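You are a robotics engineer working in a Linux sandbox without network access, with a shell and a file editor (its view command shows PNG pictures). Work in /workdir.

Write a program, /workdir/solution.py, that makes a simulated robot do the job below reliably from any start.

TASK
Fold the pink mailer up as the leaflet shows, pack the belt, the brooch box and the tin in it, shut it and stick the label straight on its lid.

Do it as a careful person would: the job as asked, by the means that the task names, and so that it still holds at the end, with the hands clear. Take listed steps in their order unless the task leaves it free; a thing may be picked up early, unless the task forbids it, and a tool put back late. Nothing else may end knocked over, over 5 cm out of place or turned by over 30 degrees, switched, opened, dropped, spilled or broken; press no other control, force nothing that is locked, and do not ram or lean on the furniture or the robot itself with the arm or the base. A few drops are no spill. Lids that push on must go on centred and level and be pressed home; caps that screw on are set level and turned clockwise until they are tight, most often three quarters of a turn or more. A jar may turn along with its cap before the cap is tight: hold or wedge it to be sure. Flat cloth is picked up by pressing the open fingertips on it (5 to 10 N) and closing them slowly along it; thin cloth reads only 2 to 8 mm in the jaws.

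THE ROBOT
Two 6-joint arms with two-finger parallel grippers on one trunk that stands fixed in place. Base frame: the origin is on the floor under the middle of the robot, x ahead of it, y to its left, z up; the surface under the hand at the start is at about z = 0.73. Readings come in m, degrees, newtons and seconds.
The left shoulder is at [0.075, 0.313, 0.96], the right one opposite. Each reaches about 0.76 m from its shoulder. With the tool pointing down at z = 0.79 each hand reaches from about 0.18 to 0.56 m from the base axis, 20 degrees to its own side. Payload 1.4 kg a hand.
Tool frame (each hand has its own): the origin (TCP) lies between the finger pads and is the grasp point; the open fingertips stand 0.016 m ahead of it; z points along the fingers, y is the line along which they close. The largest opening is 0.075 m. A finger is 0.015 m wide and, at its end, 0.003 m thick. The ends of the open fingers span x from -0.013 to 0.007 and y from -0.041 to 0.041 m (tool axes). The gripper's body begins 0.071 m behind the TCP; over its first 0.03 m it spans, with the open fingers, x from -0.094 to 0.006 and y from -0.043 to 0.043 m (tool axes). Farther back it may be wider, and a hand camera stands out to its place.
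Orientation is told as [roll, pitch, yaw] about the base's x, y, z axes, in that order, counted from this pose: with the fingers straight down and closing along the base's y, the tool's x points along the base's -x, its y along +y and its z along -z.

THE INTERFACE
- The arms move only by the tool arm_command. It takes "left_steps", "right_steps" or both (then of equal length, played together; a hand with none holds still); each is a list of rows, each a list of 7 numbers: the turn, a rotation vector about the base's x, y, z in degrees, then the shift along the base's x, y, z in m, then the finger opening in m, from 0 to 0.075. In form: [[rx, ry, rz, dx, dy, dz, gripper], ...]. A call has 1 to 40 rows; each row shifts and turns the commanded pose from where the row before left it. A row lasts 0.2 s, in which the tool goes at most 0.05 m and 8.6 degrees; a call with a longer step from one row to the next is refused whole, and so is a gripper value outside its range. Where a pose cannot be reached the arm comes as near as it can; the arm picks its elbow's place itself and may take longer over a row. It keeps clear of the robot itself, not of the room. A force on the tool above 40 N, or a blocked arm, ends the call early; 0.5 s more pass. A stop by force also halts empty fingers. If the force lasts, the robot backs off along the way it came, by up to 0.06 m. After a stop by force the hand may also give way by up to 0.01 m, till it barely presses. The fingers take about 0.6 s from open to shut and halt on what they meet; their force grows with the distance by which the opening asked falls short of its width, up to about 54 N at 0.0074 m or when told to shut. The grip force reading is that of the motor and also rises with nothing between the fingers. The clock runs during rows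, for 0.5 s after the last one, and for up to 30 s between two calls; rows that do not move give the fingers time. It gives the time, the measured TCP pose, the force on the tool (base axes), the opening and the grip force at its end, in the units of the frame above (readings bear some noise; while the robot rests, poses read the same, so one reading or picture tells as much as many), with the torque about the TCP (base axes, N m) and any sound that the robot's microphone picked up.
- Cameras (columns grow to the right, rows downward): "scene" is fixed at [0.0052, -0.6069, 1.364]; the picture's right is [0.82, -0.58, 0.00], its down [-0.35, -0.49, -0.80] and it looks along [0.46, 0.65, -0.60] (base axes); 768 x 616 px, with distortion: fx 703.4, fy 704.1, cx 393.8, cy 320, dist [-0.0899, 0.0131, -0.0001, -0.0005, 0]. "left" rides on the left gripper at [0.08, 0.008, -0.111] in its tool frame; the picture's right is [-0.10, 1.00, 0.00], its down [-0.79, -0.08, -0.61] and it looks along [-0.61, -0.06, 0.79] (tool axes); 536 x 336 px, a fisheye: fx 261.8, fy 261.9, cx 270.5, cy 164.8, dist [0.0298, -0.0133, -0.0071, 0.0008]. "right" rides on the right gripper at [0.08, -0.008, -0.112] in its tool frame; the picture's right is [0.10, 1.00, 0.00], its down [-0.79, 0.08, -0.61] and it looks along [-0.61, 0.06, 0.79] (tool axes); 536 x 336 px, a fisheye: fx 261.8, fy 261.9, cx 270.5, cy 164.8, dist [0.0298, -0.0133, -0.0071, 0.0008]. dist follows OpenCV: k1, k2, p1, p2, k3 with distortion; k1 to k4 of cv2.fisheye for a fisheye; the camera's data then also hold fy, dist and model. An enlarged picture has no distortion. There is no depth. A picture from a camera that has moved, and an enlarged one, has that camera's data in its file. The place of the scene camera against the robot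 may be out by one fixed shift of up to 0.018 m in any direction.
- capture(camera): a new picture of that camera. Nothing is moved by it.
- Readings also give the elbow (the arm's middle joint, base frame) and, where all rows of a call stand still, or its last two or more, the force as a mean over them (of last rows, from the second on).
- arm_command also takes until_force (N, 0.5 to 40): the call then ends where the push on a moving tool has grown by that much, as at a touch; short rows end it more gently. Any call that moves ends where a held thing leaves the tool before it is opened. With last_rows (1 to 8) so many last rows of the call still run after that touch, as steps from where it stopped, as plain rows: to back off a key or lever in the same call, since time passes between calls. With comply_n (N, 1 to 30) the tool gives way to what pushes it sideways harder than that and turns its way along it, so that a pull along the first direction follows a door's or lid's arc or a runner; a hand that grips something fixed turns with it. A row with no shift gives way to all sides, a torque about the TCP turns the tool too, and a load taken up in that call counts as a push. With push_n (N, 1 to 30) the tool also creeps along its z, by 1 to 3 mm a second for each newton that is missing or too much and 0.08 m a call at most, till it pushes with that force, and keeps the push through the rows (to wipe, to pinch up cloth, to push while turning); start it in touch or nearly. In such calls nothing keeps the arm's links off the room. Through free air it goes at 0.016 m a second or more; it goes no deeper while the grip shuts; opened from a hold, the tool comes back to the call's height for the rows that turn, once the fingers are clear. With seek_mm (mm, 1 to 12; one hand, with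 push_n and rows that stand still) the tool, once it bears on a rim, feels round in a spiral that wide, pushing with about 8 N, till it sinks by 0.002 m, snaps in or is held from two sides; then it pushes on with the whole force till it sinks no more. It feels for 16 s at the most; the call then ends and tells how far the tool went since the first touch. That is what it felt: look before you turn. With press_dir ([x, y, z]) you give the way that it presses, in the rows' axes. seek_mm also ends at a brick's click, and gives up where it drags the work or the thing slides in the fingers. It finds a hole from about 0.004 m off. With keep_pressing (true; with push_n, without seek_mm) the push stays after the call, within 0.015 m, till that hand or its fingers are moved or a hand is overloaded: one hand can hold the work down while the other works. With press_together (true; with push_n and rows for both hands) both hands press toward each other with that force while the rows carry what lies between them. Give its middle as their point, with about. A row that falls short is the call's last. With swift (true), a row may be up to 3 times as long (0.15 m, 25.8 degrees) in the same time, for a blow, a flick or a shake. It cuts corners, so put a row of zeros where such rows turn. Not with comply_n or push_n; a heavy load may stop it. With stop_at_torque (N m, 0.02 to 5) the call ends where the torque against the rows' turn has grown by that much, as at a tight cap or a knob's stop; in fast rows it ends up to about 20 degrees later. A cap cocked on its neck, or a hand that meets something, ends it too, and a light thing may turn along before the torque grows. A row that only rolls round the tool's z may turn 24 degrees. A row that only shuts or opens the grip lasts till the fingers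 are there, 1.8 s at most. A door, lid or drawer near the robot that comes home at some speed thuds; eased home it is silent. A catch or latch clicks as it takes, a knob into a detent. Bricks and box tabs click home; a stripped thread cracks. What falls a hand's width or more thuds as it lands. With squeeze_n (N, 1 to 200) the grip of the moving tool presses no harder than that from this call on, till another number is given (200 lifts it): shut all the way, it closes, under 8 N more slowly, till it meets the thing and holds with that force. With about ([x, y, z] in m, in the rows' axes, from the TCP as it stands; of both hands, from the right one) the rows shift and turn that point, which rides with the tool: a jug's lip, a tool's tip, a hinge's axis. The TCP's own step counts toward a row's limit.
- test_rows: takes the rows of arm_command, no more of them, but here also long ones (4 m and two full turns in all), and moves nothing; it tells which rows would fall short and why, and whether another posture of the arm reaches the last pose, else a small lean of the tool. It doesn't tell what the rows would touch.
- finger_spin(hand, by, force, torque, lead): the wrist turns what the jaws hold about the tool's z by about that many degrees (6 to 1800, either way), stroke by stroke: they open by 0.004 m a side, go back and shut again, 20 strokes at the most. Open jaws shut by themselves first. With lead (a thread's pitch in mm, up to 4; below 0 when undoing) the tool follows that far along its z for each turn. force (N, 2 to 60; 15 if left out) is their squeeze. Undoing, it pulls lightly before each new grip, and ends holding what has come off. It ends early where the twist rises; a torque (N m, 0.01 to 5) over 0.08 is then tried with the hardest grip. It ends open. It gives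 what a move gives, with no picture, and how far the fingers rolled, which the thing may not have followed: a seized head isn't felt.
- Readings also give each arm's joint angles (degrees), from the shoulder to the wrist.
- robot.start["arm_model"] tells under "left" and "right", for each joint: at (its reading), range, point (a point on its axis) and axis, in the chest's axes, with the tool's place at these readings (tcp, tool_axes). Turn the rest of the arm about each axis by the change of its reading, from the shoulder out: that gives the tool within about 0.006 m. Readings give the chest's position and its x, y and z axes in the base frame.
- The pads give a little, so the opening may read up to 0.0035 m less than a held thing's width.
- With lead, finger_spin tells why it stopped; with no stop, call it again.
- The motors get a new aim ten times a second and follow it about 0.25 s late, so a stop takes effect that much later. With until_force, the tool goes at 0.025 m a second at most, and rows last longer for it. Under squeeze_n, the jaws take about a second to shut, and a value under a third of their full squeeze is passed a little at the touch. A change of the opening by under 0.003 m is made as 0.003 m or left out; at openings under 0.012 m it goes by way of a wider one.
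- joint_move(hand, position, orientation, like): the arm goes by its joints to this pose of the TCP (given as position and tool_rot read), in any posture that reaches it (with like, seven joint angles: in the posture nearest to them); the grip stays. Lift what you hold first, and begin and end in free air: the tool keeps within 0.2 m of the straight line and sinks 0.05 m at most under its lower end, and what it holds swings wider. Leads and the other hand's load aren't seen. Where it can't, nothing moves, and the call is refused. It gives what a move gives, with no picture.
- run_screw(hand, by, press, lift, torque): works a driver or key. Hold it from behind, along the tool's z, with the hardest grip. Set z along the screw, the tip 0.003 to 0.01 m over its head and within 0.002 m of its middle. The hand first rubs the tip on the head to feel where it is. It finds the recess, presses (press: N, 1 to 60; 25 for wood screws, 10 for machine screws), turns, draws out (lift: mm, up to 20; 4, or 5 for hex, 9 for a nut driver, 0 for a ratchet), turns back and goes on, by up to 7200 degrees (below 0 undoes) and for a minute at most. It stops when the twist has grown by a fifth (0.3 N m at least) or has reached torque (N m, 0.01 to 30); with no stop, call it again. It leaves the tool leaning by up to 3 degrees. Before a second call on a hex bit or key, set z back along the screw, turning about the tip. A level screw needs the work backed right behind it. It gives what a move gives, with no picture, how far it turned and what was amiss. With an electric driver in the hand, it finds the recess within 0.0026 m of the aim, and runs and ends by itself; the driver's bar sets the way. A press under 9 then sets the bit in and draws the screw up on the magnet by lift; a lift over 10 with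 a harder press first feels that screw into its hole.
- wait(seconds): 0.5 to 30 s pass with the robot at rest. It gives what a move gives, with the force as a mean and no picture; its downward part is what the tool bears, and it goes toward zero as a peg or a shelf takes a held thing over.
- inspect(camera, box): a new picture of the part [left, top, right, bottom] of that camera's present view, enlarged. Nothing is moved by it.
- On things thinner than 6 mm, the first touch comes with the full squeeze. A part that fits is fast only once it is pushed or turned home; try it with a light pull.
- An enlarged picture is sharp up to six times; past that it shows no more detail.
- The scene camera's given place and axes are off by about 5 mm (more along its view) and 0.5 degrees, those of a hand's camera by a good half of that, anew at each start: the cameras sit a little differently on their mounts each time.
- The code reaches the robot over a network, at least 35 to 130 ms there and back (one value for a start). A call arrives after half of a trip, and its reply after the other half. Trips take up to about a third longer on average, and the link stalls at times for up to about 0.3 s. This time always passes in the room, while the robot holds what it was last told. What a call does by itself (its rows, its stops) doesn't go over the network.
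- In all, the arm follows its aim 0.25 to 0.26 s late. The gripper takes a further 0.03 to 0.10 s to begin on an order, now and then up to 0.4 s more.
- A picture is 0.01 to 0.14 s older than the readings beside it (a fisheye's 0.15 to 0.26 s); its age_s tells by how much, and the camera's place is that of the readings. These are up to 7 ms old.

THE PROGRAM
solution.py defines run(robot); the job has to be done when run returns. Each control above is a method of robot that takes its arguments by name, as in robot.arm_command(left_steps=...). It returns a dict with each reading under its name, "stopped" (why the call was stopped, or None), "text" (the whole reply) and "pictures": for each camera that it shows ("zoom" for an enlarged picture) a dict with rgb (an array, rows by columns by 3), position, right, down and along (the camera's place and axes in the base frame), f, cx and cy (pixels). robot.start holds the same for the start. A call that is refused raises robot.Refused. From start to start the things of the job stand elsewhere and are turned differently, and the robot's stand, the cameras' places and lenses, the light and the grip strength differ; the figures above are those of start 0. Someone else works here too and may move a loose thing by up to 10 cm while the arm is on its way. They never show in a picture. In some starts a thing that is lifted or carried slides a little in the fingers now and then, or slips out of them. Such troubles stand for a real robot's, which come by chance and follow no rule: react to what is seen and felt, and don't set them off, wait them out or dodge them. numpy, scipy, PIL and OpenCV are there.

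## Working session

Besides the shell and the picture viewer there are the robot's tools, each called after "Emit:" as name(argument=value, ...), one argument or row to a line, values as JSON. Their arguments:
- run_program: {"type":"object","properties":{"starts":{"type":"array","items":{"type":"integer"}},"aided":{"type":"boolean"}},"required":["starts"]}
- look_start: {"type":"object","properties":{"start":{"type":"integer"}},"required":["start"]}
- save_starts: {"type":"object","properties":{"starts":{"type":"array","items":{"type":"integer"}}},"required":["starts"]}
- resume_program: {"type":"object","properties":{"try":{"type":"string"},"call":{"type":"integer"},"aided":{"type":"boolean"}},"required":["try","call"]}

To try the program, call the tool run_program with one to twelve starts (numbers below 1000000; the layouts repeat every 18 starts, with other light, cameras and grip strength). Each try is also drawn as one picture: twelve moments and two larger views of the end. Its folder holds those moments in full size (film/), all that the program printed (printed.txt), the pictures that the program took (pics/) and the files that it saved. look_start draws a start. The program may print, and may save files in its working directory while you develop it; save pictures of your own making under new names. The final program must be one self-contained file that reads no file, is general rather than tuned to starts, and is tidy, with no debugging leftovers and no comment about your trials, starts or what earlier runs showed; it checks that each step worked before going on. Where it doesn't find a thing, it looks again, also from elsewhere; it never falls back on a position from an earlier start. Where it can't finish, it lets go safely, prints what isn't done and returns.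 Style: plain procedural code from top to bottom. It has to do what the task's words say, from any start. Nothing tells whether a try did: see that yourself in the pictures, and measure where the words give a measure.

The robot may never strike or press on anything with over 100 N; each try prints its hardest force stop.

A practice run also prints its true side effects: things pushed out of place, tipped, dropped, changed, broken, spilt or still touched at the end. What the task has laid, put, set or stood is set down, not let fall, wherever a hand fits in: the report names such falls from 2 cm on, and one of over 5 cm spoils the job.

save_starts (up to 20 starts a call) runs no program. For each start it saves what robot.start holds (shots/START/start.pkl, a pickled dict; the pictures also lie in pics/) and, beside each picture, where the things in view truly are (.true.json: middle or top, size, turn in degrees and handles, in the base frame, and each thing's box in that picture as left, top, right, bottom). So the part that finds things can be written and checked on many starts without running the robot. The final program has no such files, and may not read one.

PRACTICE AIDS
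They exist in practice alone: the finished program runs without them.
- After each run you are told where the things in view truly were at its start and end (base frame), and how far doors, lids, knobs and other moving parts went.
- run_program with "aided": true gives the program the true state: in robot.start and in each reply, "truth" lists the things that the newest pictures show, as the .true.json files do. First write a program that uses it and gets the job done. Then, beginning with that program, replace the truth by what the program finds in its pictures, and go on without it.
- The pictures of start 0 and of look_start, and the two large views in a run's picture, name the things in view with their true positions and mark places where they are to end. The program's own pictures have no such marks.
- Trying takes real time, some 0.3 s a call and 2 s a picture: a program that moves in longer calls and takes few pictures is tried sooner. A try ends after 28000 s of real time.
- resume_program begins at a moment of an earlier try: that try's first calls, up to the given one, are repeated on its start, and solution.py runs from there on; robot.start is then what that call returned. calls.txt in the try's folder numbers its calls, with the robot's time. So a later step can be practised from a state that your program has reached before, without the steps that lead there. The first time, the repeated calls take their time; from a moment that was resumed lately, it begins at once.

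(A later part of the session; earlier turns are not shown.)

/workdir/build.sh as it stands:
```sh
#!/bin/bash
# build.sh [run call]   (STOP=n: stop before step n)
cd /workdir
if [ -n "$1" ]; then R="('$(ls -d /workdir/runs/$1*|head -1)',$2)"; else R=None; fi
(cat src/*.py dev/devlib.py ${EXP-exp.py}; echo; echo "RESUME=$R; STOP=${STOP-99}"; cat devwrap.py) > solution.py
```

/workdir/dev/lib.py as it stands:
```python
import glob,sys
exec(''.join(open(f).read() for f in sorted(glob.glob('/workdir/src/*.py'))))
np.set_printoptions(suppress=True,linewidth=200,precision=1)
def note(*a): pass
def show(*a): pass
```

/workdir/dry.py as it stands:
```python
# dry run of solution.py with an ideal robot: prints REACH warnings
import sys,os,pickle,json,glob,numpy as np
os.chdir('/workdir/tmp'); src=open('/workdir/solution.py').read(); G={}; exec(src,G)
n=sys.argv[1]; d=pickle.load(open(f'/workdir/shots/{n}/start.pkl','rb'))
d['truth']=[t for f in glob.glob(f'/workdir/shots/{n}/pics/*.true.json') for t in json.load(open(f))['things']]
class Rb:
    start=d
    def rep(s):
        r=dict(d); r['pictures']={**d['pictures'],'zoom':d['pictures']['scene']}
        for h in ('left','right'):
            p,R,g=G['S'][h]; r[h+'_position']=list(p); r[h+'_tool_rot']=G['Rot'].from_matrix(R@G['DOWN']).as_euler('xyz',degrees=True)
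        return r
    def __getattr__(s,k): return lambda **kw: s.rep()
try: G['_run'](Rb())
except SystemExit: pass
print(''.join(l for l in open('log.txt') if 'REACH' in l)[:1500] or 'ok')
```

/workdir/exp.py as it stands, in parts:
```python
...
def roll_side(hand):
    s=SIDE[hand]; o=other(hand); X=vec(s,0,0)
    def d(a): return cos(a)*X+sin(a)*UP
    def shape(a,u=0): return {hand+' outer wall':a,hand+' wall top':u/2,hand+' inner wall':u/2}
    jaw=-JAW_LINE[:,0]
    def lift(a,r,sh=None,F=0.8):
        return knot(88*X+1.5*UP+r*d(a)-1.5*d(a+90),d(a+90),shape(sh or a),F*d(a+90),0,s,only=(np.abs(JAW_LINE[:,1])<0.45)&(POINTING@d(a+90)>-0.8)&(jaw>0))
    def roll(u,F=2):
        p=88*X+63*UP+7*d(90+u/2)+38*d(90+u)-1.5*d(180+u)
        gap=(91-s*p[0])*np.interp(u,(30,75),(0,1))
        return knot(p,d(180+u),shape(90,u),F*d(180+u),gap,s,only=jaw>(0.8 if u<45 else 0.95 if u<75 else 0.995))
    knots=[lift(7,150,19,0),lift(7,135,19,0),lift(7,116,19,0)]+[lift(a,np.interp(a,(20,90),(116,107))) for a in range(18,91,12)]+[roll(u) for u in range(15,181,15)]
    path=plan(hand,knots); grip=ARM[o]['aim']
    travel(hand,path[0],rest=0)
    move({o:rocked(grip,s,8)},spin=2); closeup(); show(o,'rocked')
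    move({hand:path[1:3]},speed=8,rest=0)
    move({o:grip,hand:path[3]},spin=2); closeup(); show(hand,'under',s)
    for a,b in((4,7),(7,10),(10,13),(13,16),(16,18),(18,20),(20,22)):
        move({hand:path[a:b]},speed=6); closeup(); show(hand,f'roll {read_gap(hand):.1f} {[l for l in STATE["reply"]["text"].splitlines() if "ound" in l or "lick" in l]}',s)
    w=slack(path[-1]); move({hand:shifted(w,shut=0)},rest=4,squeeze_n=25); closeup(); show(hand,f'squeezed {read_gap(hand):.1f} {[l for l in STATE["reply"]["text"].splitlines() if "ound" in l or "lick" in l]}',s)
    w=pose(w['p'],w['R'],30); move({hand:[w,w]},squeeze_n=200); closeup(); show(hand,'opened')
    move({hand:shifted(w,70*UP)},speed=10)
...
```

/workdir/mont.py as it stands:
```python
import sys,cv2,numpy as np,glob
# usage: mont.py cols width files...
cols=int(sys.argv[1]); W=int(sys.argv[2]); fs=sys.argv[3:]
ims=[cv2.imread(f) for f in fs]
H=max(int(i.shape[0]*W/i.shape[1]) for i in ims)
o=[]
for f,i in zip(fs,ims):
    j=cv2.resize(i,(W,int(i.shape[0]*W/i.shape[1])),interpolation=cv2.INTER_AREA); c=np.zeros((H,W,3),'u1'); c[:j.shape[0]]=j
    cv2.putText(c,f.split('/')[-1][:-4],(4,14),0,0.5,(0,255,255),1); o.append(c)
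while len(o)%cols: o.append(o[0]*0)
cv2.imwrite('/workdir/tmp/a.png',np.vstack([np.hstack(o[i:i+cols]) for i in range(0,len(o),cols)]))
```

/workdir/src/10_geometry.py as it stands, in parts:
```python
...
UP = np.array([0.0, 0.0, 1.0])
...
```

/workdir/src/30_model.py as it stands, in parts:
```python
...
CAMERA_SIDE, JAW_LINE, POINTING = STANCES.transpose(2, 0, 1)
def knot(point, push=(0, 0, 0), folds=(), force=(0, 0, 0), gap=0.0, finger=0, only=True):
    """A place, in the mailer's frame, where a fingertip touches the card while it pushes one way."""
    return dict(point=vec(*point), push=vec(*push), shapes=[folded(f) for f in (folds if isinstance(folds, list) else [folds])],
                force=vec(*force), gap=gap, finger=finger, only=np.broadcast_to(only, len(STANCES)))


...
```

```bash
cd /workdir && cat src/40_vision.py src/50_start.py; cat dev/dry.py dev/explain.py res.sh; ls runs | tail -5
```

```text
# ---------------------------------------------------------------- pictures

def camera_pose(view):
    """Where a hand's camera truly was, by the present calibration."""
    hand, q = view["camera"], view["q"]
    p, R = forward(hand, q + joint_error(hand, q, view["load"]))[:2]
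    mount = ARM[hand]["mount"]
    return p + R @ (view["mounted"][0] + mount[:3]), R @ turn(mount[3:]) @ view["mounted"][1]


def take(camera):
    view = dict(STATE["robot"].capture(camera=camera)["pictures"][camera], camera=camera)
    u, _, v = np.linalg.svd(np.array([view["right"], view["down"], view["along"]]).T)
    view.update(eye=1000 * np.array(view["position"]), axes=u @ v)
    if camera in HANDS:
        p, R = read_pose(camera)
        view.update(q=read_joints(camera), load=ARM[camera]["load"], gap=read_gap(camera),
                    mounted=(R.T @ (view["eye"] - p), R.T @ view["axes"]))
        view["eye"], view["axes"] = camera_pose(view)
    add_features(view)
    return view


def add_features(view):
    """'pink' is high on the card; 'hidden' marks the border and what is as dark as a gripper."""
    rgb = view["rgb"].astype(np.float32)
    pink = cv2.GaussianBlur((rgb[..., 0] + rgb[..., 2]) / 2 - 0.8 * rgb[..., 1], (0, 0), 0.8)
    light = cv2.GaussianBlur(rgb.mean(2), (0, 0), 1.5)
    hue = cv2.GaussianBlur((rgb[..., 0] + rgb[..., 2]) / 2 - rgb[..., 1], (0, 0), 2)
    dark = (light < 0.5 * np.median(light[hue >= np.percentile(hue, 96)])).astype(np.uint8)
    hidden = cv2.dilate(cv2.morphologyEx(dark, cv2.MORPH_OPEN, np.ones((7, 7))), np.ones((9, 9)))
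    hidden[:2] = hidden[-2:] = hidden[:, :2] = hidden[:, -2:] = 1
    view.update(pink=pink, hidden=hidden.astype(np.float32))


def project(view, points, eye=None, camera_axes=None):
    """Pixels of points; far outside the picture for those that the lens cannot see."""
    q = (points - (view["eye"] if eye is None else eye)) @ (view["axes"] if camera_axes is None else camera_axes)
    radius = np.hypot(q[..., 0], q[..., 1]) + 1e-9
    angle = np.arctan2(radius, q[..., 2])
    k = view.get("dist", np.zeros(5))
    if view.get("model") == "fisheye":
        seen, t = angle < 1.25, angle
        scale = t * (1 + k[0] * t ** 2 + k[1] * t ** 4 + k[2] * t ** 6 + k[3] * t ** 8) / radius
    else:
        seen, t = angle < 0.9, np.tan(angle)
        scale = t * (1 + k[0] * t ** 2 + k[1] * t ** 4 + k[4] * t ** 6) / radius
    scale = np.where(seen, scale, 5 / radius)
    return np.stack([view["f"] * scale * q[..., 0] + view["cx"],
                     view.get("fy", view["f"]) * scale * q[..., 1] + view["cy"]], -1)


def sample(image, pixels):
    flat = pixels.reshape(len(pixels), -1, 2).astype(np.float32)
    values = cv2.remap(image, flat[..., 0], flat[..., 1], cv2.INTER_LINEAR, borderMode=cv2.BORDER_REPLICATE)
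    return values.reshape(pixels.shape[:-1] + image.shape[2:])


def plane_grid(xs, ys, z):
    x, y = np.meshgrid(xs, ys, indexing="ij")
    return np.stack([x, y, np.full_like(x, z, dtype=float)], -1)


# ---------------------------------------------------------------- finding the flat blank

def search_blank(view):
    """(score, place, yaw) of the flat blank, to a few centimetres."""
    cell = 5.0
    grid = plane_grid(np.arange(0, 900, cell), np.arange(-650, 550, cell), MAILER["place"][2])
    pixels = project(view, grid)
    rgb = sample(view["rgb"], pixels).astype(np.float32)
    seen = (sample(view["hidden"], pixels) < 0.5).astype(np.float32)
    pink = ((rgb[..., 0] + rgb[..., 2]) / 2 - rgb[..., 1]) / (rgb.mean(2) + 20)
    pink = np.clip(pink - np.percentile(pink[seen > 0], 35), 0, 0.07) * seen
    best = (0.0, MAILER["place"], MAILER["yaw"])
    for yaw in np.arange(-150.0, -29, 4):
        inside = np.zeros((131, 131), np.float32)
        for panel in PANELS.values():
            corners = panel["outline"] @ turn(yaw * UP)[:2, :2].T / cell + 65
            cv2.fillPoly(inside, [np.round(corners[:, ::-1]).astype(np.int32)], 1)
        around = cv2.dilate(inside, np.ones((13, 13))) - inside
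        sums = [cv2.filter2D(image, -1, mask, borderType=cv2.BORDER_CONSTANT)
                for mask in (inside, around) for image in (pink, seen)]
        score = (sums[0] / (sums[1] + 50) - sums[2] / (sums[3] + 50)) * np.sqrt(np.abs(sums[1] * sums[3]))
        at = np.unravel_index(score.argmax(), score.shape)
        if score[at] > best[0]:
            best = (float(score[at]), grid[at], yaw)
    return best


def cut_edges(mailer, eye):
    """Points on the cut edges that the eye sees, steps along and out from them, and which have no card behind."""
    frames = panel_frames(mailer)
    points, along, out, slots = [], [], [], []
    for name, (R, t) in frames.items():
        cuts = PANELS[name]["cuts"]
        face = np.sign((eye - t) @ R[:, 2]) * CARD / 2 * R[:, 2]
        points.append(cuts[:, :2] @ R[:, :2].T + t + face)
        along.append(cuts[:, 2:] @ R[:, :2].T)
        out.append((cuts[:, :1:-1] * (1, -1)) @ R[:, :2].T)
        slots += [name == "base"] * len(cuts)
    points, along, out = np.vstack(points), np.vstack(along), np.vstack(out)
    seen = first_hit(frames, eye, points - 0.3 * out) > 0.99
    free = np.isinf(first_hit(frames, eye, points + 4 * out)) | slots
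    return points[seen], along[seen], out[seen], free[seen]


def edge_pixels(view, points, along, out, eye=None, camera_axes=None):
    """Pixels of edge points and the edges' outward normals in the picture."""
    pixels, ahead, beside = (project(view, points + step, eye, camera_axes) for step in (0, along, out))
    normals = unit((ahead - pixels)[:, ::-1] * (1, -1) + 1e-9)
    return pixels, normals * np.where(((beside - pixels) * normals).sum(1) < 0, -1, 1)[:, None]


def nearest_drop(view, pixels, normals, reach):
    """Along each normal, how far off the picture's pink falls most steeply, and by how much."""
    steps = np.arange(-reach - 1, reach + 1.1, 0.5)
    line = pixels[:, None] + steps[:, None] * normals[:, None]
    profile = np.mean([sample(view["pink"], line + k * normals[:, None, ::-1] * (1, -1)) for k in (-1, 0, 1)], 0)
    steps = steps[2:-2]
    drop = (profile[:, :-4] - profile[:, 4:]) * (1 - sample(view["hidden"], line[:, 2:-2]))
    best = np.clip((drop * np.exp(-0.5 * (steps / reach) ** 2)).argmax(1), 1, len(steps) - 2)
    before, peak, after = (drop[np.arange(len(best)), best + k] for k in (-1, 0, 1))
    shift = 0.25 * np.clip((before - after) / np.minimum(before - 2 * peak + after, -1e-6), -2, 2)
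    return steps[best] + shift, peak * (sample(view["hidden"], pixels) < 0.1)


def locate_camera(view, doubt):
    """Fit the camera's pose to the flat blank's edges. Gives (eye, axes, covariance), or None."""
    eye, camera_axes = view["eye"], view["axes"]
    points, along, out, free = cut_edges(MAILER, eye)
    soft = cv2.GaussianBlur(view["pink"], (0, 0), 3)

    def contrast(swing):
        pixels, normals = edge_pixels(view, points[free], along[free], out[free], eye, camera_axes @ turn(swing))
        a, b = pixels - 4 * normals, pixels + 4 * normals
        return ((sample(soft, a) - sample(soft, b)) * (1 - sample(view["hidden"], a)) * (1 - sample(view["hidden"], b))).sum()

    swings = np.arange(-doubt, doubt + 0.1, 1.5)
    camera_axes = camera_axes @ turn(max(((a, b, c) for a in swings for b in swings for c in swings[::2]), key=contrast))
    prior = np.diag(4 / vec(12, 12, 12, 3, 3, 3) ** 2)
    for reach in (12, 8, 5, 3, 3):
        pixels, normals = edge_pixels(view, points, along, out, eye, camera_axes)
        shift, drop = nearest_drop(view, pixels, normals, reach)
        if (drop > 0).sum() < 80:
            return None
        use = (drop > max(1.5, 0.25 * np.percentile(drop[drop > 0], 85))) & (free | (reach <= 3))
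        found = (pixels + shift[:, None] * normals)[use]

        def misses(x):
            return ((project(view, points[use], eye + x[:3], turn(x[3:]) @ camera_axes) - found) * normals[use]).sum(1)

        for _ in range(4):
            miss = misses(np.zeros(6))
            slope = np.array([(misses(0.01 * e) - miss) / 0.01 for e in np.eye(6)]).T
            weighted = slope / (1 + (miss / max(0.5, reach / 5)) ** 2)[:, None]
            information = weighted.T @ slope + prior
            x = -np.linalg.solve(information, weighted.T @ miss + prior @ np.r_[eye - view["eye"], 0, 0, 0])
            eye, camera_axes = eye + x[:3], turn(x[3:]) @ camera_axes
    if (np.abs(miss) < 1).sum() < max(90, 0.72 * len(miss)):
        return None
    return eye, camera_axes, 2 * np.linalg.inv(information)


def fingertip_corner(view, side):
    """The corner of a fingertip that the hand's own camera sees against what lies ahead, in tool axes."""
    return vec(4.3, side * (view["gap"] / 2 + 2.0), 0)


def find_fingertip(view, side):
    """Pixel of an open fingertip, if it stands out against a light ground."""
    u, v = np.round(project(view, fingertip_corner(view, side), *view["mounted"])).astype(int)
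    patch = view["rgb"][v - 20:v + 20, u - 24:u + 24].astype(np.float32).mean(2)
    patch = cv2.resize(patch, None, fx=4, fy=4, interpolation=cv2.INTER_CUBIC)
    finger, ground = np.percentile(patch[-24:], 8), np.median(patch[:60])
    if ground < 1.8 * finger or np.percentile(patch[:24], 2) < 0.7 * ground:
        return None
    dark = cv2.morphologyEx((patch < (finger + ground) / 2).astype(np.uint8), cv2.MORPH_OPEN, np.ones((9, 9)))
    parts = cv2.connectedComponents(dark)[1]
    rows, columns = np.nonzero(parts == np.bincount(parts[-1], dark[-1]).argmax())
    top = columns[rows < rows.min() + 12]
    off = vec((top.mean() - 1.5) / 4 - 24, (rows.min() - 2) / 4 - 20)
    return vec(u, v) + off if np.ptp(top) <= 40 and np.linalg.norm(off) < 14 else None


def adjust_arms(views, touches=()):
    """Find the joints' offsets and sag, the cameras' mounts and the blank's place that explain all views and touches."""
    place, yaw = vec(*MAILER["place"][:2], TABLE), MAILER["yaw"]
    tips = {}
    for view in views:
        for side, pixel in view["tips"].items():
            tips.setdefault((view["camera"], side), (view, []))[1].append(pixel)

    def misses(x):
        for hand, values in zip(HANDS, USUAL_ERRORS + ERROR_SPREAD * x[4:].reshape(2, 3, 6)):
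            ARM[hand].update(zip(("offset", "sag", "mount"), values))
        MAILER.update(place=place + x[:3] * (40, 40, 0.7), yaw=yaw + 8 * x[3])
        frame, out = turn(MAILER["yaw"] * UP), [x]
        for view in views:
            eye, camera_axes = camera_pose(view)
            seen_eye, seen_axes, whiten = view["seen"]
            miss = whiten @ np.r_[eye - on_mailer(*seen_eye), rotvec(camera_axes @ (frame @ seen_axes).T)]
            out.append(miss / (1 + miss @ miss / 25) ** 0.25)
        for (hand, side), (view, pixels) in tips.items():
            mount, (eye, camera_axes) = ARM[hand]["mount"], view["mounted"]
            pixel = project(view, fingertip_corner(view, side), eye + mount[:3], turn(mount[3:]) @ camera_axes)
            out.append((pixel - np.median(pixels, 0)) / 0.6)
        for hand, q, load in touches:
            p, R = forward(hand, q + joint_error(hand, q, load))[:2]
            miss = (p[2] - overhang(R) - MAILER["place"][2] - CARD) / 0.5
            out.append([miss / (1 + miss ** 2 / 9) ** 0.4])
        return np.concatenate(out)

    misses(least_squares(misses, np.zeros(4 + 2 * USUAL_ERRORS.size), xtol=1e-4, ftol=1e-4).x)
    for hand in HANDS:
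        q = ARM[hand]["q"]
        ARM[hand]["aim"] = pose(*forward(hand, q + joint_error(hand, q))[:2], ARM[hand]["aim"]["gap"])


def study(view, doubt):
    """Add to a hand's view where its camera stood on the blank and where its fingertips showed."""
    located = locate_camera(view, doubt)
    if located is None:
        return False
    eye, camera_axes, covariance = located
    play = jacobian(view["camera"], view["q"], eye) * vec(0.08, 0.08, 0.1, 0.15, 0.15, 0.15)
    whiten = np.linalg.cholesky(np.linalg.inv(covariance + play @ play.T + np.diag([0.1] * 3 + [0.002] * 3))).T
    view["seen"] = (in_mailer(eye), turn(-MAILER["yaw"] * UP) @ camera_axes, whiten)
    tips = {side: find_fingertip(view, side) for side in (1, -1) if view["gap"] > 70}
    view["tips"] = {side: pixel for side, pixel in tips.items() if pixel is not None}
    return True


# ---------------------------------------------------------------- first look and calibration

def leaning(hand, point, tilt, roll=0.0, swing=0.0):
    """Tool axes that point down and, by the tilt, away from the shoulder."""
    out = turn(swing * UP) @ unit((point - SHOULDER[hand]) * (1, 1, 0))
    z = sin(tilt) * out - cos(tilt) * UP
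    return turn(roll * z) @ axes(z, -out)


def find_blank():
    """Look from above, from several places if need be, until the blank's outline fits a picture."""
    for x, y in ((290, 110), (360, 170), (250, 40), (330, 260)):
        for hand in HANDS[::-1]:
            point = vec(x, -y * SIDE[hand], 930)
            travel(hand, pose(point, leaning(hand, point, 8, 0, -15 * SIDE[hand]), 75), rest=2)
            view = take(hand)
            _, MAILER["place"], MAILER["yaw"] = search_blank(view)
            if study(view, 4.5):
                adjust_arms([view])
                return view
            travel(hand, home(hand))
    raise Failed("the flat mailer was not found")


def calibration_poses(hand, view):
    """Varied poses from which the hand's camera sees much of the blank."""
    chance = np.random.default_rng(1)
    edges = cut_edges(MAILER, view["eye"])[0]
    ways = []
    for roll in np.tile([-75, -40, 0, 40, 75], 150):
        point = on_mailer(*chance.uniform((-150, -120, 115), (150, 80, 150)))
        way = pose(point, leaning(hand, point, chance.uniform(0, 40), roll, chance.uniform(-50, 50)), 75)
        pixels = project(view, edges, point + way["R"] @ view["mounted"][0], way["R"] @ view["mounted"][1])
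        shown = ((np.abs(pixels - (view["cx"], 105)) < (230, 95)).all(1)).mean()
        if (shown > 0.55 and sum(r == roll for r, _ in ways) < 2 and inverse(hand, point, way["R"])[1] > 12
                and clearance(hand, way) > 45):
            ways.append((roll, way))
    return [way for _, way in sorted(ways, key=lambda item: inverse(hand, item[1]["p"], item[1]["R"])[0][5])]


def touch_blank(hand):
    """Joint readings with the fingertips resting on the card, which tell their height."""
    touches = []
    for x, y in ((110, 0), (20, 120), (20, -85)):
        point = on_mailer(SIDE[hand] * x, y, CARD)
        tilts = [t for t in range(0, 50, 8) if inverse(hand, point + 30 * UP, leaning(hand, point, t))[1] > 12]
        ways = [pose(point, leaning(hand, point, tilt, roll)) for tilt in tilts for roll in (0, 50, -50)]
        ways = [way for way in ways if room_gaps(hand, way, []).min() > 25]
        if ways:
            press_on(hand, shifted(ways[0], overhang(ways[0]["R"]) * UP), 4)
            touches.append((hand, read_joints(hand), ARM[hand]["load"]))
            let_go(hand)
    travel(hand, home(hand))
    return touches


def calibrate():
    """The blank, whose outline is known, serves to measure where the hands truly are."""
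    for hand in HANDS:
        aim = ARM[hand]["aim"]
        move({hand: pose(aim["p"] + UP * max(0, 940 - aim["p"][2]), aim["R"], aim["gap"])})
        jump(hand, home(hand))
    views = [find_blank()]
    for hand in (views[0]["camera"], other(views[0]["camera"])):
        good = 0
        for way in calibration_poses(hand, views[0]):
            travel(hand, way, rest=2)
            view = take(hand)
            if study(view, 3 if good > 2 else 7.5):
                views.append(view)
                good += 1
                if good == 3:
                    adjust_arms(views)
        travel(hand, home(hand))
        note("calibration views", hand, good)  #dev
        if good < 4:
            raise Failed(f"the {hand} hand's camera does not make out the mailer")
    adjust_arms(views)
    touches = []
    for hand in HANDS:
        jump(hand, home(hand))
        touches += touch_blank(hand)
    adjust_arms(views, touches)
    note("calibrated", MAILER["place"], MAILER["yaw"], [(ARM[h]["offset"], ARM[h]["mount"]) for h in HANDS])  #dev
    note("touch misses", [round(forward(h, q + joint_error(h, q, l))[0][2] - 733 - overhang(forward(h, q)[1]), 1) for h, q, l in touches])  #dev
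    return views
# dry run of exp.py's STEPS: python3 dev/dry.py RUN CALL [last]  (from a saved state)  or  x y yaw first ; V=1 lists all knots
import sys
exec(open('/workdir/dev/lib.py').read())
import pickle
def note(*a):
    if a and a[0] in('room','plan','hold','no plan at'): print(' ',*[round(x) if isinstance(x,float) and x<1e9 else x for x in a])
def closeup(*a): pass
sync=tipzoom=use_truth=snap=pause=closeup
tstr=lambda:''
T0={}; TRUTH={}
exec(open('/workdir/exp.py').read())
exec(open('/workdir/dev/explain.py').read())
class Rb:
    start=pickle.load(open('/workdir/shots/16/start.pkl','rb'))
def send(rows,**o):
    STATE['reply'].setdefault('text','')
    w={h:ARM[h]['aim'] for h in HANDS}
    v=min(room_gaps(h,w[h],[w[other(h)]]).min() for h in rows)
    if v<3: print('  !!',list(rows),[in_mailer(w[h]['p']) for h in rows],round(v))
    return True
def settle(h): pass
def true_pose(h): return (ARM[h]['aim']['p'],ARM[h]['aim']['R']) if 'aim' in ARM[h] else read_pose(h)
def read_gap(h): return ARM[h]['aim']['gap'] if 'aim' in ARM[h] else 75
def relook(*a): pass
last=99
if sys.argv[1][0]=='0' or int(sys.argv[1])<200:
    S=pickle.load(open(glob.glob(f'/workdir/runs/{sys.argv[1]}*')[0]+f'/state_{sys.argv[2]}.pkl','rb')); first=S['i']
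    for k,v in S['g'].items(): globals()[k].clear(); globals()[k].update(v)
    ROOM.pop('robot',0)
    if len(sys.argv)>3: last=int(sys.argv[3])
else:
    start_arms(Rb()); first=int(sys.argv[4]) if len(sys.argv)>4 else 1
    MAILER.update(place=vec(float(sys.argv[1]),float(sys.argv[2]),730),yaw=float(sys.argv[3]))
    for h in HANDS: rows_to(h,home(h))
import time
for s in STEPS[first:last]:
    t=time.time(); print('--',s.__name__)
    try: s()
    except Failed as e: print('FAILED',e); break
    if time.time()-t>8: print('  (%.0f s)'%(time.time()-t))
def describe(w):
    z=w['R'][:,2]@turn(MAILER['yaw']*UP); x=w['R'][:,0]@turn(MAILER['yaw']*UP)
    return f"p{in_mailer(w['p']).round()} tilt{np.degrees(np.arccos(-z[2])):.0f} head{np.degrees(np.arctan2(z[1],z[0])):.0f} cam{np.degrees(np.arctan2(x[1],x[0])):.0f} gap{w['gap']:.0f}"
def terms(hand,w,shapes,beside=None):
    o=as_commanded(hand,w); b=arm_balls(hand,w); beside=[ARM[other(hand)]['aim']] if beside is None else beside
    c=np.max([CARD_ROOM-card_gaps(b,f) for f in shapes],0) if shapes else np.zeros(1)
    return f"ik{min(inverse(hand,w['p'],w['R'])[1],inverse(hand,o['p'],o['R'])[1]):.0f} room{room_gaps(hand,w,[]).min():.0f} +hands{room_gaps(hand,w,beside).min():.0f} cardshort{c.max():.0f}@{GRIPPER[min(c.argmax(),len(GRIPPER)-1),:3].round()}"
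import os
V=os.environ.get('V')
_plan=plan
def plan(hand,knots,beside=None):
    ways=_plan(hand,knots,beside)
    for i,(k,w) in enumerate(zip(knots,ways)):
        if V or i in(0,len(ways)-1): print('   ',i,describe(w),terms(hand,w,k['shapes'],beside))
    return ways
_press_on=press_on
def press_on(hand,way,force):
    print('    press',describe(way),terms(hand,way,[folded()])); _press_on(hand,way,force)
_roomiest=roomiest
def roomiest(hand,paths,shapes=None,beside=None):
    paths=list(paths); sh=[folded()] if shapes is None else shapes
    try: p=_roomiest(hand,paths,shapes,beside); show=[p]
    except Failed: p=None; show=paths[:6]
    for q in show:
        w=max(q,key=lambda w:crowding(hand,w,sh,beside)); print('    worst',describe(w),terms(hand,w,sh,beside))
    if p is None: sys.exit()
    return p
#!/bin/bash
# res.sh cols width : show log + montage of last run
d=$(ls -d /workdir/runs/* | tail -1); cat $d/log.txt
f=$(ls $d/pics/*.png | grep -v 000_ | tail -${3:-99}); [ -n "$f" ] && python3 /workdir/mont.py ${1:-3} ${2:-400} $f
true
035_start13
036_start13
037_start13
038_start13
039_start13
```

```bash
cd /workdir && cat runs/039*/log.txt; ls runs/039*/pics | head -30; ls start0/pics
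```

```text
404 ===== 7 s_lroll
404 plan left 202.2
409 rocked r aim [ 42.4 -52.3  42.8] is [ 42.9 -51.7  44.6] M[352 -68 745] -89 t6 bw=62 fw=90 lfe=95 rfe=93 row=3 rwt=3
414 under l aim [-199.2   -0.    34.8] is [-198.5    1.3   35.1] M[356 -65 733] -89 t1 bw=62 fw=90 lbe=91 lfe=95 liw=8 low=18 lwt=9 rfe=93 row=1 rwt=1
417 roll 0.0 [] l aim [-156.    0.   90.] is [-154.3    1.4   91.5] M[356 -65 733] -89 t1 fw=90 lbe=91 lfe=95 liw=8 low=50 lwt=9 rfe=93 row=1 rwt=1
420 roll 0.0 [] l aim [-90.9   0.  108.5] is [-87.    0.3 109.7] M[356 -65 733] -89 t1 fw=90 lbe=91 lfe=95 liw=6 low=88 lwt=7 rfe=93 row=1 rwt=1
423 roll 10.6 [] l aim [-60.1  -0.   98. ] is [-57.6   0.4  99.9] M[356 -65 733] -89 t1 fw=90 lbe=92 lfe=96 liw=14 low=91 lwt=30 rfe=93 row=1 rwt=1
426 roll 46.7 [] l aim [-45.1   0.   70.4] is [-38.6   0.2  70.3] M[356 -65 733] -89 t1 bw=62 fw=90 lbe=96 lfe=95 liw=18 low=89 lwt=70 rfe=93 row=1
429 roll 44.1 [] l aim [-47.5   0.   50.2] is [-41.5   2.   65.5] M[356 -65 733] -89 t1 bw=63 fw=90 lbe=97 lfe=95 liw=21 low=89 lwt=71 rfe=93 row=1
432 roll 30.0 [] l aim [-59.4   0.   33.5] is [-53.3   1.9  64.7] M[356 -65 733] -89 t1 bw=63 fw=90 lbe=100 lfe=97 liw=20 low=91 lwt=70 rfe=93 row=1
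435 roll 12.2 [] l aim [-78.   0.  25.] is [-70.1   2.5  64.1] M[356 -65 733] -89 t1 bw=63 fw=90 lbe=101 lfe=103 liw=19 low=91 lwt=70 rfe=93 row=1
438 squeezed 0.0 [] l aim [-78.   0.  25.] is [-76.9   3.1  63.8] M[356 -65 732] -89 t1 bw=63 fw=90 lbe=102 lfe=106 liw=19 low=91 lwt=70 rfe=93 row=1
441 opened l aim [-83.7   0.   25. ] is [-65.9   3.   65.4] M[356 -65 732] -89 t1 bw=63 fw=90 lbe=95 lfe=95 liw=19 low=88 lwt=72 rfe=93 row=1
444 sync M[356 -65 732] -89 t1 fw=90 lbe=88 lfe=95 liw=11 low=79 lwt=50 rfe=93 row=1 rwt=1
447 sync M[356 -65 732] -89 t1 bw=63 fw=90 lbe=88 lfe=95 low=51 rfe=93 row=1 rwt=1
448 ===== 8 
453_zoom.json
453_zoom.png
458_zoom.json
458_zoom.png
463_zoom.json
463_zoom.png
467_zoom.json
467_zoom.png
470_zoom.json
470_zoom.png
473_zoom.json
473_zoom.png
476_zoom.json
476_zoom.png
479_zoom.json
479_zoom.png
482_zoom.json
482_zoom.png
485_zoom.json
485_zoom.png
488_zoom.json
488_zoom.png
491_zoom.json
491_zoom.png
494_zoom.json
494_zoom.png
497_zoom.json
497_zoom.png
498_zoom.json
498_zoom.png
000_left.json
000_left.png
000_right.json
000_right.png
000_scene.json
000_scene.png
```

```bash
cd /workdir && python3 mont.py 2 640 runs/039*/pics/{473,476,479,485}_zoom.png
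```

```text
(no output)
```

View /workdir/tmp/a.png

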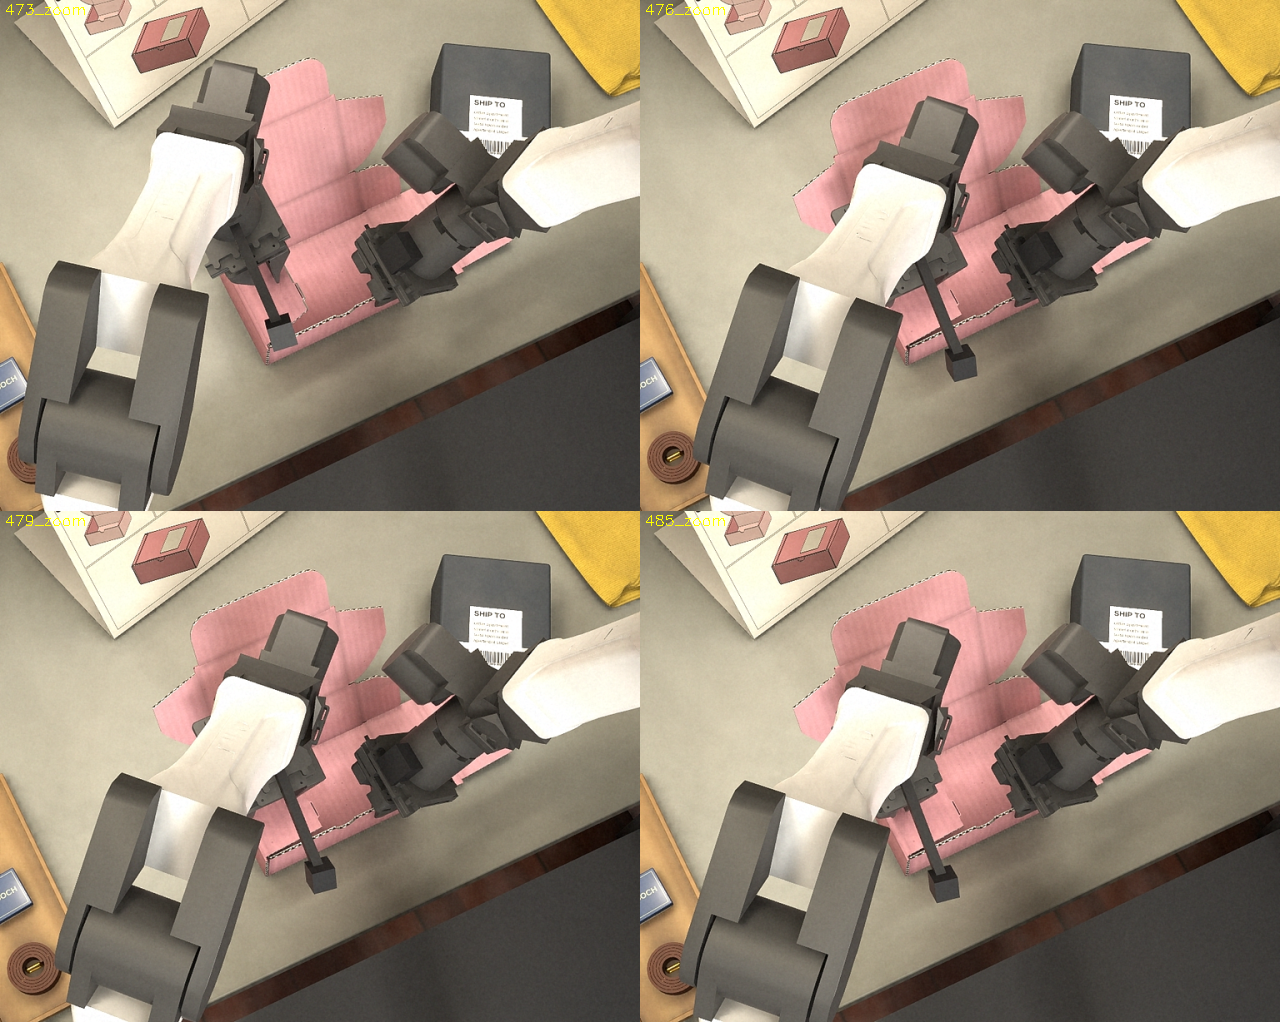

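```bash
cd /workdir && python3 - <<'E'
s=open('exp.py').read()
old=s[s.index("    def roll(u,F=2):"):s.index("    knots=[lift(7,150")]
new='''    def roll(u,F=1.5):
        p=88*X+63*UP+7*d(90+u/2)+38*d(90+u)-1.5*d(180+u)
        inward=-s*POINTING[:,0]
        gap=np.minimum((91+np.interp(u,(90,140),(12,0))-s*p[0])*np.interp(u,(15,60),(0,1)),75)
        lo,hi=np.interp(u,(45,75,105,135,165),(-1,0.3,0.3,0.1,-0.05)),np.interp(u,(45,75,105,135,165),(1,0.6,0.45,0.3,0.05))
        return knot(p,d(180+u),shape(90,u),F*d(180+u),gap,s,only=(inward>lo)&(inward<hi)&(np.abs(JAW_LINE[:,1])<0.1)&(jaw>0))
'''
s=s.replace(old,new)
open('exp.py','w').write(s)
E
V=1 python3 dev/dry.py 038 404
```

```text
-- s_lroll
  plan left 181
    0 p[-237.    0.   17.] tilt34 head-0 cam-90 gap0 ik52 room89 +hands89 cardshort-20@[ 4.  2. -3.]
    1 p[-222.   -0.   15.] tilt34 head-0 cam-90 gap0 ik52 room89 +hands89 cardshort-17@[  1.  -5. -30.]
    2 p[-203.   -0.   13.] tilt34 head-0 cam-90 gap0 ik52 room89 +hands89 cardshort1@[  1.  -5. -30.]
    3 p[-199.   -0.   35.] tilt34 head-0 cam-90 gap0 ik52 room93 +hands93 cardshort1@[ -5.   2. -10.]
    4 p[-189.   -0.   56.] tilt34 head-0 cam-90 gap0 ik52 room100 +hands100 cardshort2@[  4.   2. -10.]
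    5 p[-174.    0.   75.] tilt34 head-0 cam-90 gap0 ik52 room109 +hands109 cardshort1@[  4.  -2. -10.]
    6 p[-156.    0.   90.] tilt34 head-0 cam-90 gap0 ik53 room117 +hands117 cardshort3@[ -5.  -2. -10.]
    7 p[-135.   -0.  101.] tilt34 head-0 cam-90 gap0 ik54 room123 +hands123 cardshort2@[ -9.  -3. -19.]
    8 p[-113.   -0.  107.] tilt34 head-0 cam-90 gap0 ik54 room127 +hands118 cardshort-1@[ -9.  -3. -19.]
    9 p[-91.  -0. 108.] tilt34 head-0 cam-90 gap0 ik55 room128 +hands96 cardshort-2@[-7. -2. -3.]
    10 p[-80.  -0. 107.] tilt23 head0 cam-90 gap0 ik49 room136 +hands86 cardshort-3@[ 4. -2. -3.]
    11 p[-75.   0. 102.] tilt23 head0 cam-90 gap12 ik50 room132 +hands76 cardshort-3@[ 4. -2. -3.]
    12 p[-73.   0.  92.] tilt23 head0 cam-90 gap29 ik52 room126 +hands69 cardshort-3@[ 4. -2. -3.]
    13 p[-76.   0.  80.] tilt23 head0 cam-90 gap51 ik54 room118 +hands62 cardshort-4@[ 4. -2. -3.]
    14 p[-73.  -0.  69.] tilt23 head0 cam-90 gap56 ik56 room112 +hands58 cardshort-4@[-7. -2. -3.]
    15 p[-72.   0.  59.] tilt23 head0 cam-90 gap58 ik57 room107 +hands57 cardshort-3@[-79.  14. -70.]
    16 p[-70.  -0.  49.] tilt23 head0 cam-90 gap54 ik59 room102 +hands58 cardshort1@[-79.  14. -70.]
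    17 p[-71.   0.  45.] tilt12 head-0 cam-90 gap48 ik48 room104 +hands50 cardshort-0@[-79.  14. -70.]
    18 p[-72.   0.  38.] tilt12 head45 cam-89 gap39 ik55 room79 +hands47 cardshort-2@[  1.   5. -30.]
    19 p[-74.   0.  31.] tilt12 head45 cam-89 gap30 ik56 room77 +hands50 cardshort-0@[  1.   5. -30.]
    20 p[-79.   0.  28.] tilt12 head90 cam-90 gap21 ik51 room67 +hands38 cardshort4@[ -2.   8. -42.]
    21 p[-84.   0.  25.] tilt12 head90 cam-90 gap12 ik53 room67 +hands43 cardshort6@[ -2.   8. -42.]
```

```bash
cd /workdir && ./build.sh 038 404
```

```text
(no output)
```

Emit:
resume_program(
  try="038_start13",
  call=404,
  aided=true,
)

```text
start 13: the program ran to its end; ended at 567 s after 44 calls; force stops 0; side effects: order box front is still touched; picture: runs/040_start13/film.png
truly, at the start (base frame, m): pink mailer middle [0.347, -0.066, 0.731], turned -88.0 degrees; belt middle [0.309, 0.276, 0.744], turned -87.0 degrees; pink mailer inside top [0.351, -0.066, 0.733], turned -88.0 degrees; brooch box middle [0.389, 0.281, 0.744], turned -83.0 degrees; tin middle [0.469, 0.285, 0.744], turned -87.0 degrees; label middle [0.414, -0.302, 0.805], turned -121.0 degrees; pink mailer front wall middle [0.263, -0.068, 0.731], turned to 0.0 degrees (shut 90.0, open 0.0); pink mailer back wall middle [0.432, -0.064, 0.731], turned to -0.0 degrees (shut 90.0, open 0.0); pink mailer right outer wall middle [0.35, -0.185, 0.731], turned to -0.0 degrees (shut 90.0, open 0.0); pink mailer right front ear middle [0.267, -0.177, 0.731], turned to -0.0 degrees (shut 90.0, open 0.0); pink mailer left outer wall middle [0.344, 0.053, 0.731], turned to -0.0 degrees (shut 90.0, open 0.0); pink mailer left front ear middle [0.261, 0.041,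 0.731], turned to -0.0 degrees (shut 90.0, open 0.0); pink mailer right wall top middle [0.351, -0.219, 0.731], turned to 0.0 degrees (shut 90.0, open 0.0); pink mailer right back ear middle [0.433, -0.172, 0.731], turned to 0.0 degrees (shut 90.0, open 0.0); pink mailer left back ear middle [0.427, 0.045, 0.731], turned to 0.0 degrees (shut 90.0, open 0.0); pink mailer left wall top middle [0.343, 0.087, 0.731], turned to 0.0 degrees (shut 90.0, open 0.0)
truly, at the end (base frame, m): pink mailer middle [0.356, -0.064, 0.732], turned -89.0 degrees; belt middle [0.309, 0.276, 0.744], turned -87.0 degrees; pink mailer inside top [0.36, -0.064, 0.733], turned -89.0 degrees; brooch box middle [0.389, 0.281, 0.744], turned -83.0 degrees; tin middle [0.469, 0.285, 0.744], turned -87.0 degrees; label middle [0.414, -0.302, 0.805], turned -121.0 degrees; pink mailer right front ear middle [0.327, -0.149, 0.761], turned to 93.0 degrees (shut 90.0, open 0.0); pink mailer front wall middle [0.302, -0.065, 0.762], turned to 89.4 degrees (shut 90.0, open 0.0); pink mailer right outer wall middle [0.358, -0.183, 0.732], turned to 0.6 degrees (shut 90.0, open 0.0); pink mailer right wall top middle [0.359, -0.217, 0.733], turned to 1.2 degrees (shut 90.0, open 0.0); pink mailer back wall middle [0.423, -0.063, 0.759], turned to 64.0 degrees (shut 90.0, open 0.0); pink mailer left front ear middle [0.324, 0.019, 0.761], turned to 93.1 degrees (shut 90.0, open 0.0); pink mailer right back ear middle [0.425, -0.172, 0.758], turned to 0.2 degrees (shut 90.0, open 0.0); pink mailer right inner wall middle [0.359, -0.25, 0.734], turned to 0.5 degrees (shut 90.0, open 0.0); pink mailer left inner wall middle [0.354, 0.037, 0.801], turned to 63.6 degrees (shut 90.0, open 0.0); pink mailer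 left outer wall middle [0.354, 0.043, 0.756], turned to 50.9 degrees (shut 90.0, open 0.0)
truly, parts that move: pink mailer front wall turns from 90 (shut) to 0 (open) degrees: 0 at the start, 0 to 90.2 on the way, 89.4 at the end; pink mailer back wall turns from 90 (shut) to 0 (open) degrees: -0 at the start, -0 to 64 on the way, 64 at the end; pink mailer right outer wall turns from 90 (shut) to 0 (open) degrees: -0 at the start, -0 to 2.6 on the way, 0.6 at the end; pink mailer right front ear turns from 90 (shut) to 0 (open) degrees: -0 at the start, -0 to 93 on the way, 93 at the end; pink mailer left outer wall turns from 90 (shut) to 0 (open) degrees: -0 at the start, -0 to 90.6 on the way, 50.9 at the end; pink mailer left front ear turns from 90 (shut) to 0 (open) degrees: -0 at the start, -0 to 95.6 on the way, 93.1 at the end; pink mailer right wall top turns from 90 (shut) to 0 (open) degrees: 0 at the start, -0.4 to 4.3 on the way, 1.2 at the end; pink mailer right back ear turns from 90 (shut) to 0 (open) degrees: 0 at the start, 0 to 0.3 on the way, 0.2 at the end
```

```bash
cd /workdir && ./res.sh 3 420 9
```

```text
404 ===== 7 s_lroll
404 plan left 181.1
409 rocked r aim [ 42.4 -52.3  42.8] is [ 43.5 -52.1  46.1] M[352 -68 747] -89 t7 bw=62 fw=90 lfe=95 rfe=93 row=3 rwt=4
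414 under l aim [-199.2   -0.    34.8] is [-197.     0.4   36.2] M[356 -66 732] -89 t0 bw=62 fw=90 lbe=91 lfe=95 liw=8 low=18 lwt=9 rfe=93 row=1 rwt=1
417 roll 0.0 [] l aim [-156.    0.   90.] is [-154.3    0.9   90.7] M[356 -66 732] -89 t0 fw=90 lbe=91 lfe=95 liw=8 low=49 lwt=10 rfe=93 row=1 rwt=1
420 roll 0.0 [] l aim [-90.7  -0.  108.5] is [-86.8   0.6 109.6] M[356 -66 732] -89 t0 fw=90 lbe=91 lfe=95 liw=6 low=87 lwt=7 rfe=93 row=1 rwt=1
423 roll 28.9 [] l aim [-59.9   0.   97.8] is [-56.    1.  100.6] M[356 -66 732] -89 t0 fw=90 lbe=92 lfe=96 liw=13 low=91 lwt=30 rfe=93 row=1 rwt=1
426 roll 58.5 [] l aim [-45.1   0.   70. ] is [-40.1   1.1  72.2] M[356 -66 732] -89 t0 bw=62 fw=90 lbe=93 lfe=95 liw=16 low=88 lwt=67 rfe=93 row=1
429 roll 47.9 [] l aim [-47.8  -0.   49.7] is [-45.2   0.7  56. ] M[356 -66 732] -89 t0 bw=63 fw=90 lbe=99 lfe=95 liw=39 low=91 lwt=64 rfe=93 row=1
432 roll 29.3 [] l aim [-59.5  -0.   33.5] is [-62.1   2.8  41.9] M[356 -66 732] -89 t0 bw=63 fw=90 lbe=92 lfe=95 liw=89 low=90 lwt=50 rfe=93 row=1
435 roll 16.7 [] l aim [-78.   0.  25.] is [-72.    1.7  38.8] M[356 -66 732] -89 t0 bw=63 fw=90 lbe=90 lfe=93 liw=114 low=90 lwt=45 rfe=93 row=1
438 squeezed 17.9 [] l aim [-78.   0.  25.] is [-71.2   1.6  38.9] M[356 -66 732] -89 t0 bw=63 fw=90 lbe=90 lfe=93 liw=112 low=90 lwt=45 rfe=93 row=1
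441 opened l aim [-83.7   0.   25. ] is [-76.1   3.   41.8] M[356 -66 732] -89 t0 bw=63 fw=90 lbe=88 lfe=93 liw=98 low=88 lwt=41 rfe=93 row=1
444 sync M[356 -64 732] -89 t0 fw=89 lbe=87 lfe=93 liw=64 low=51 lwt=35 rfe=93 row=1 rwt=1
447 sync M[356 -64 732] -89 t0 bw=64 fw=89 lfe=93 liw=64 low=51 rfe=93 row=1 rwt=1
448 ===== 8 
```

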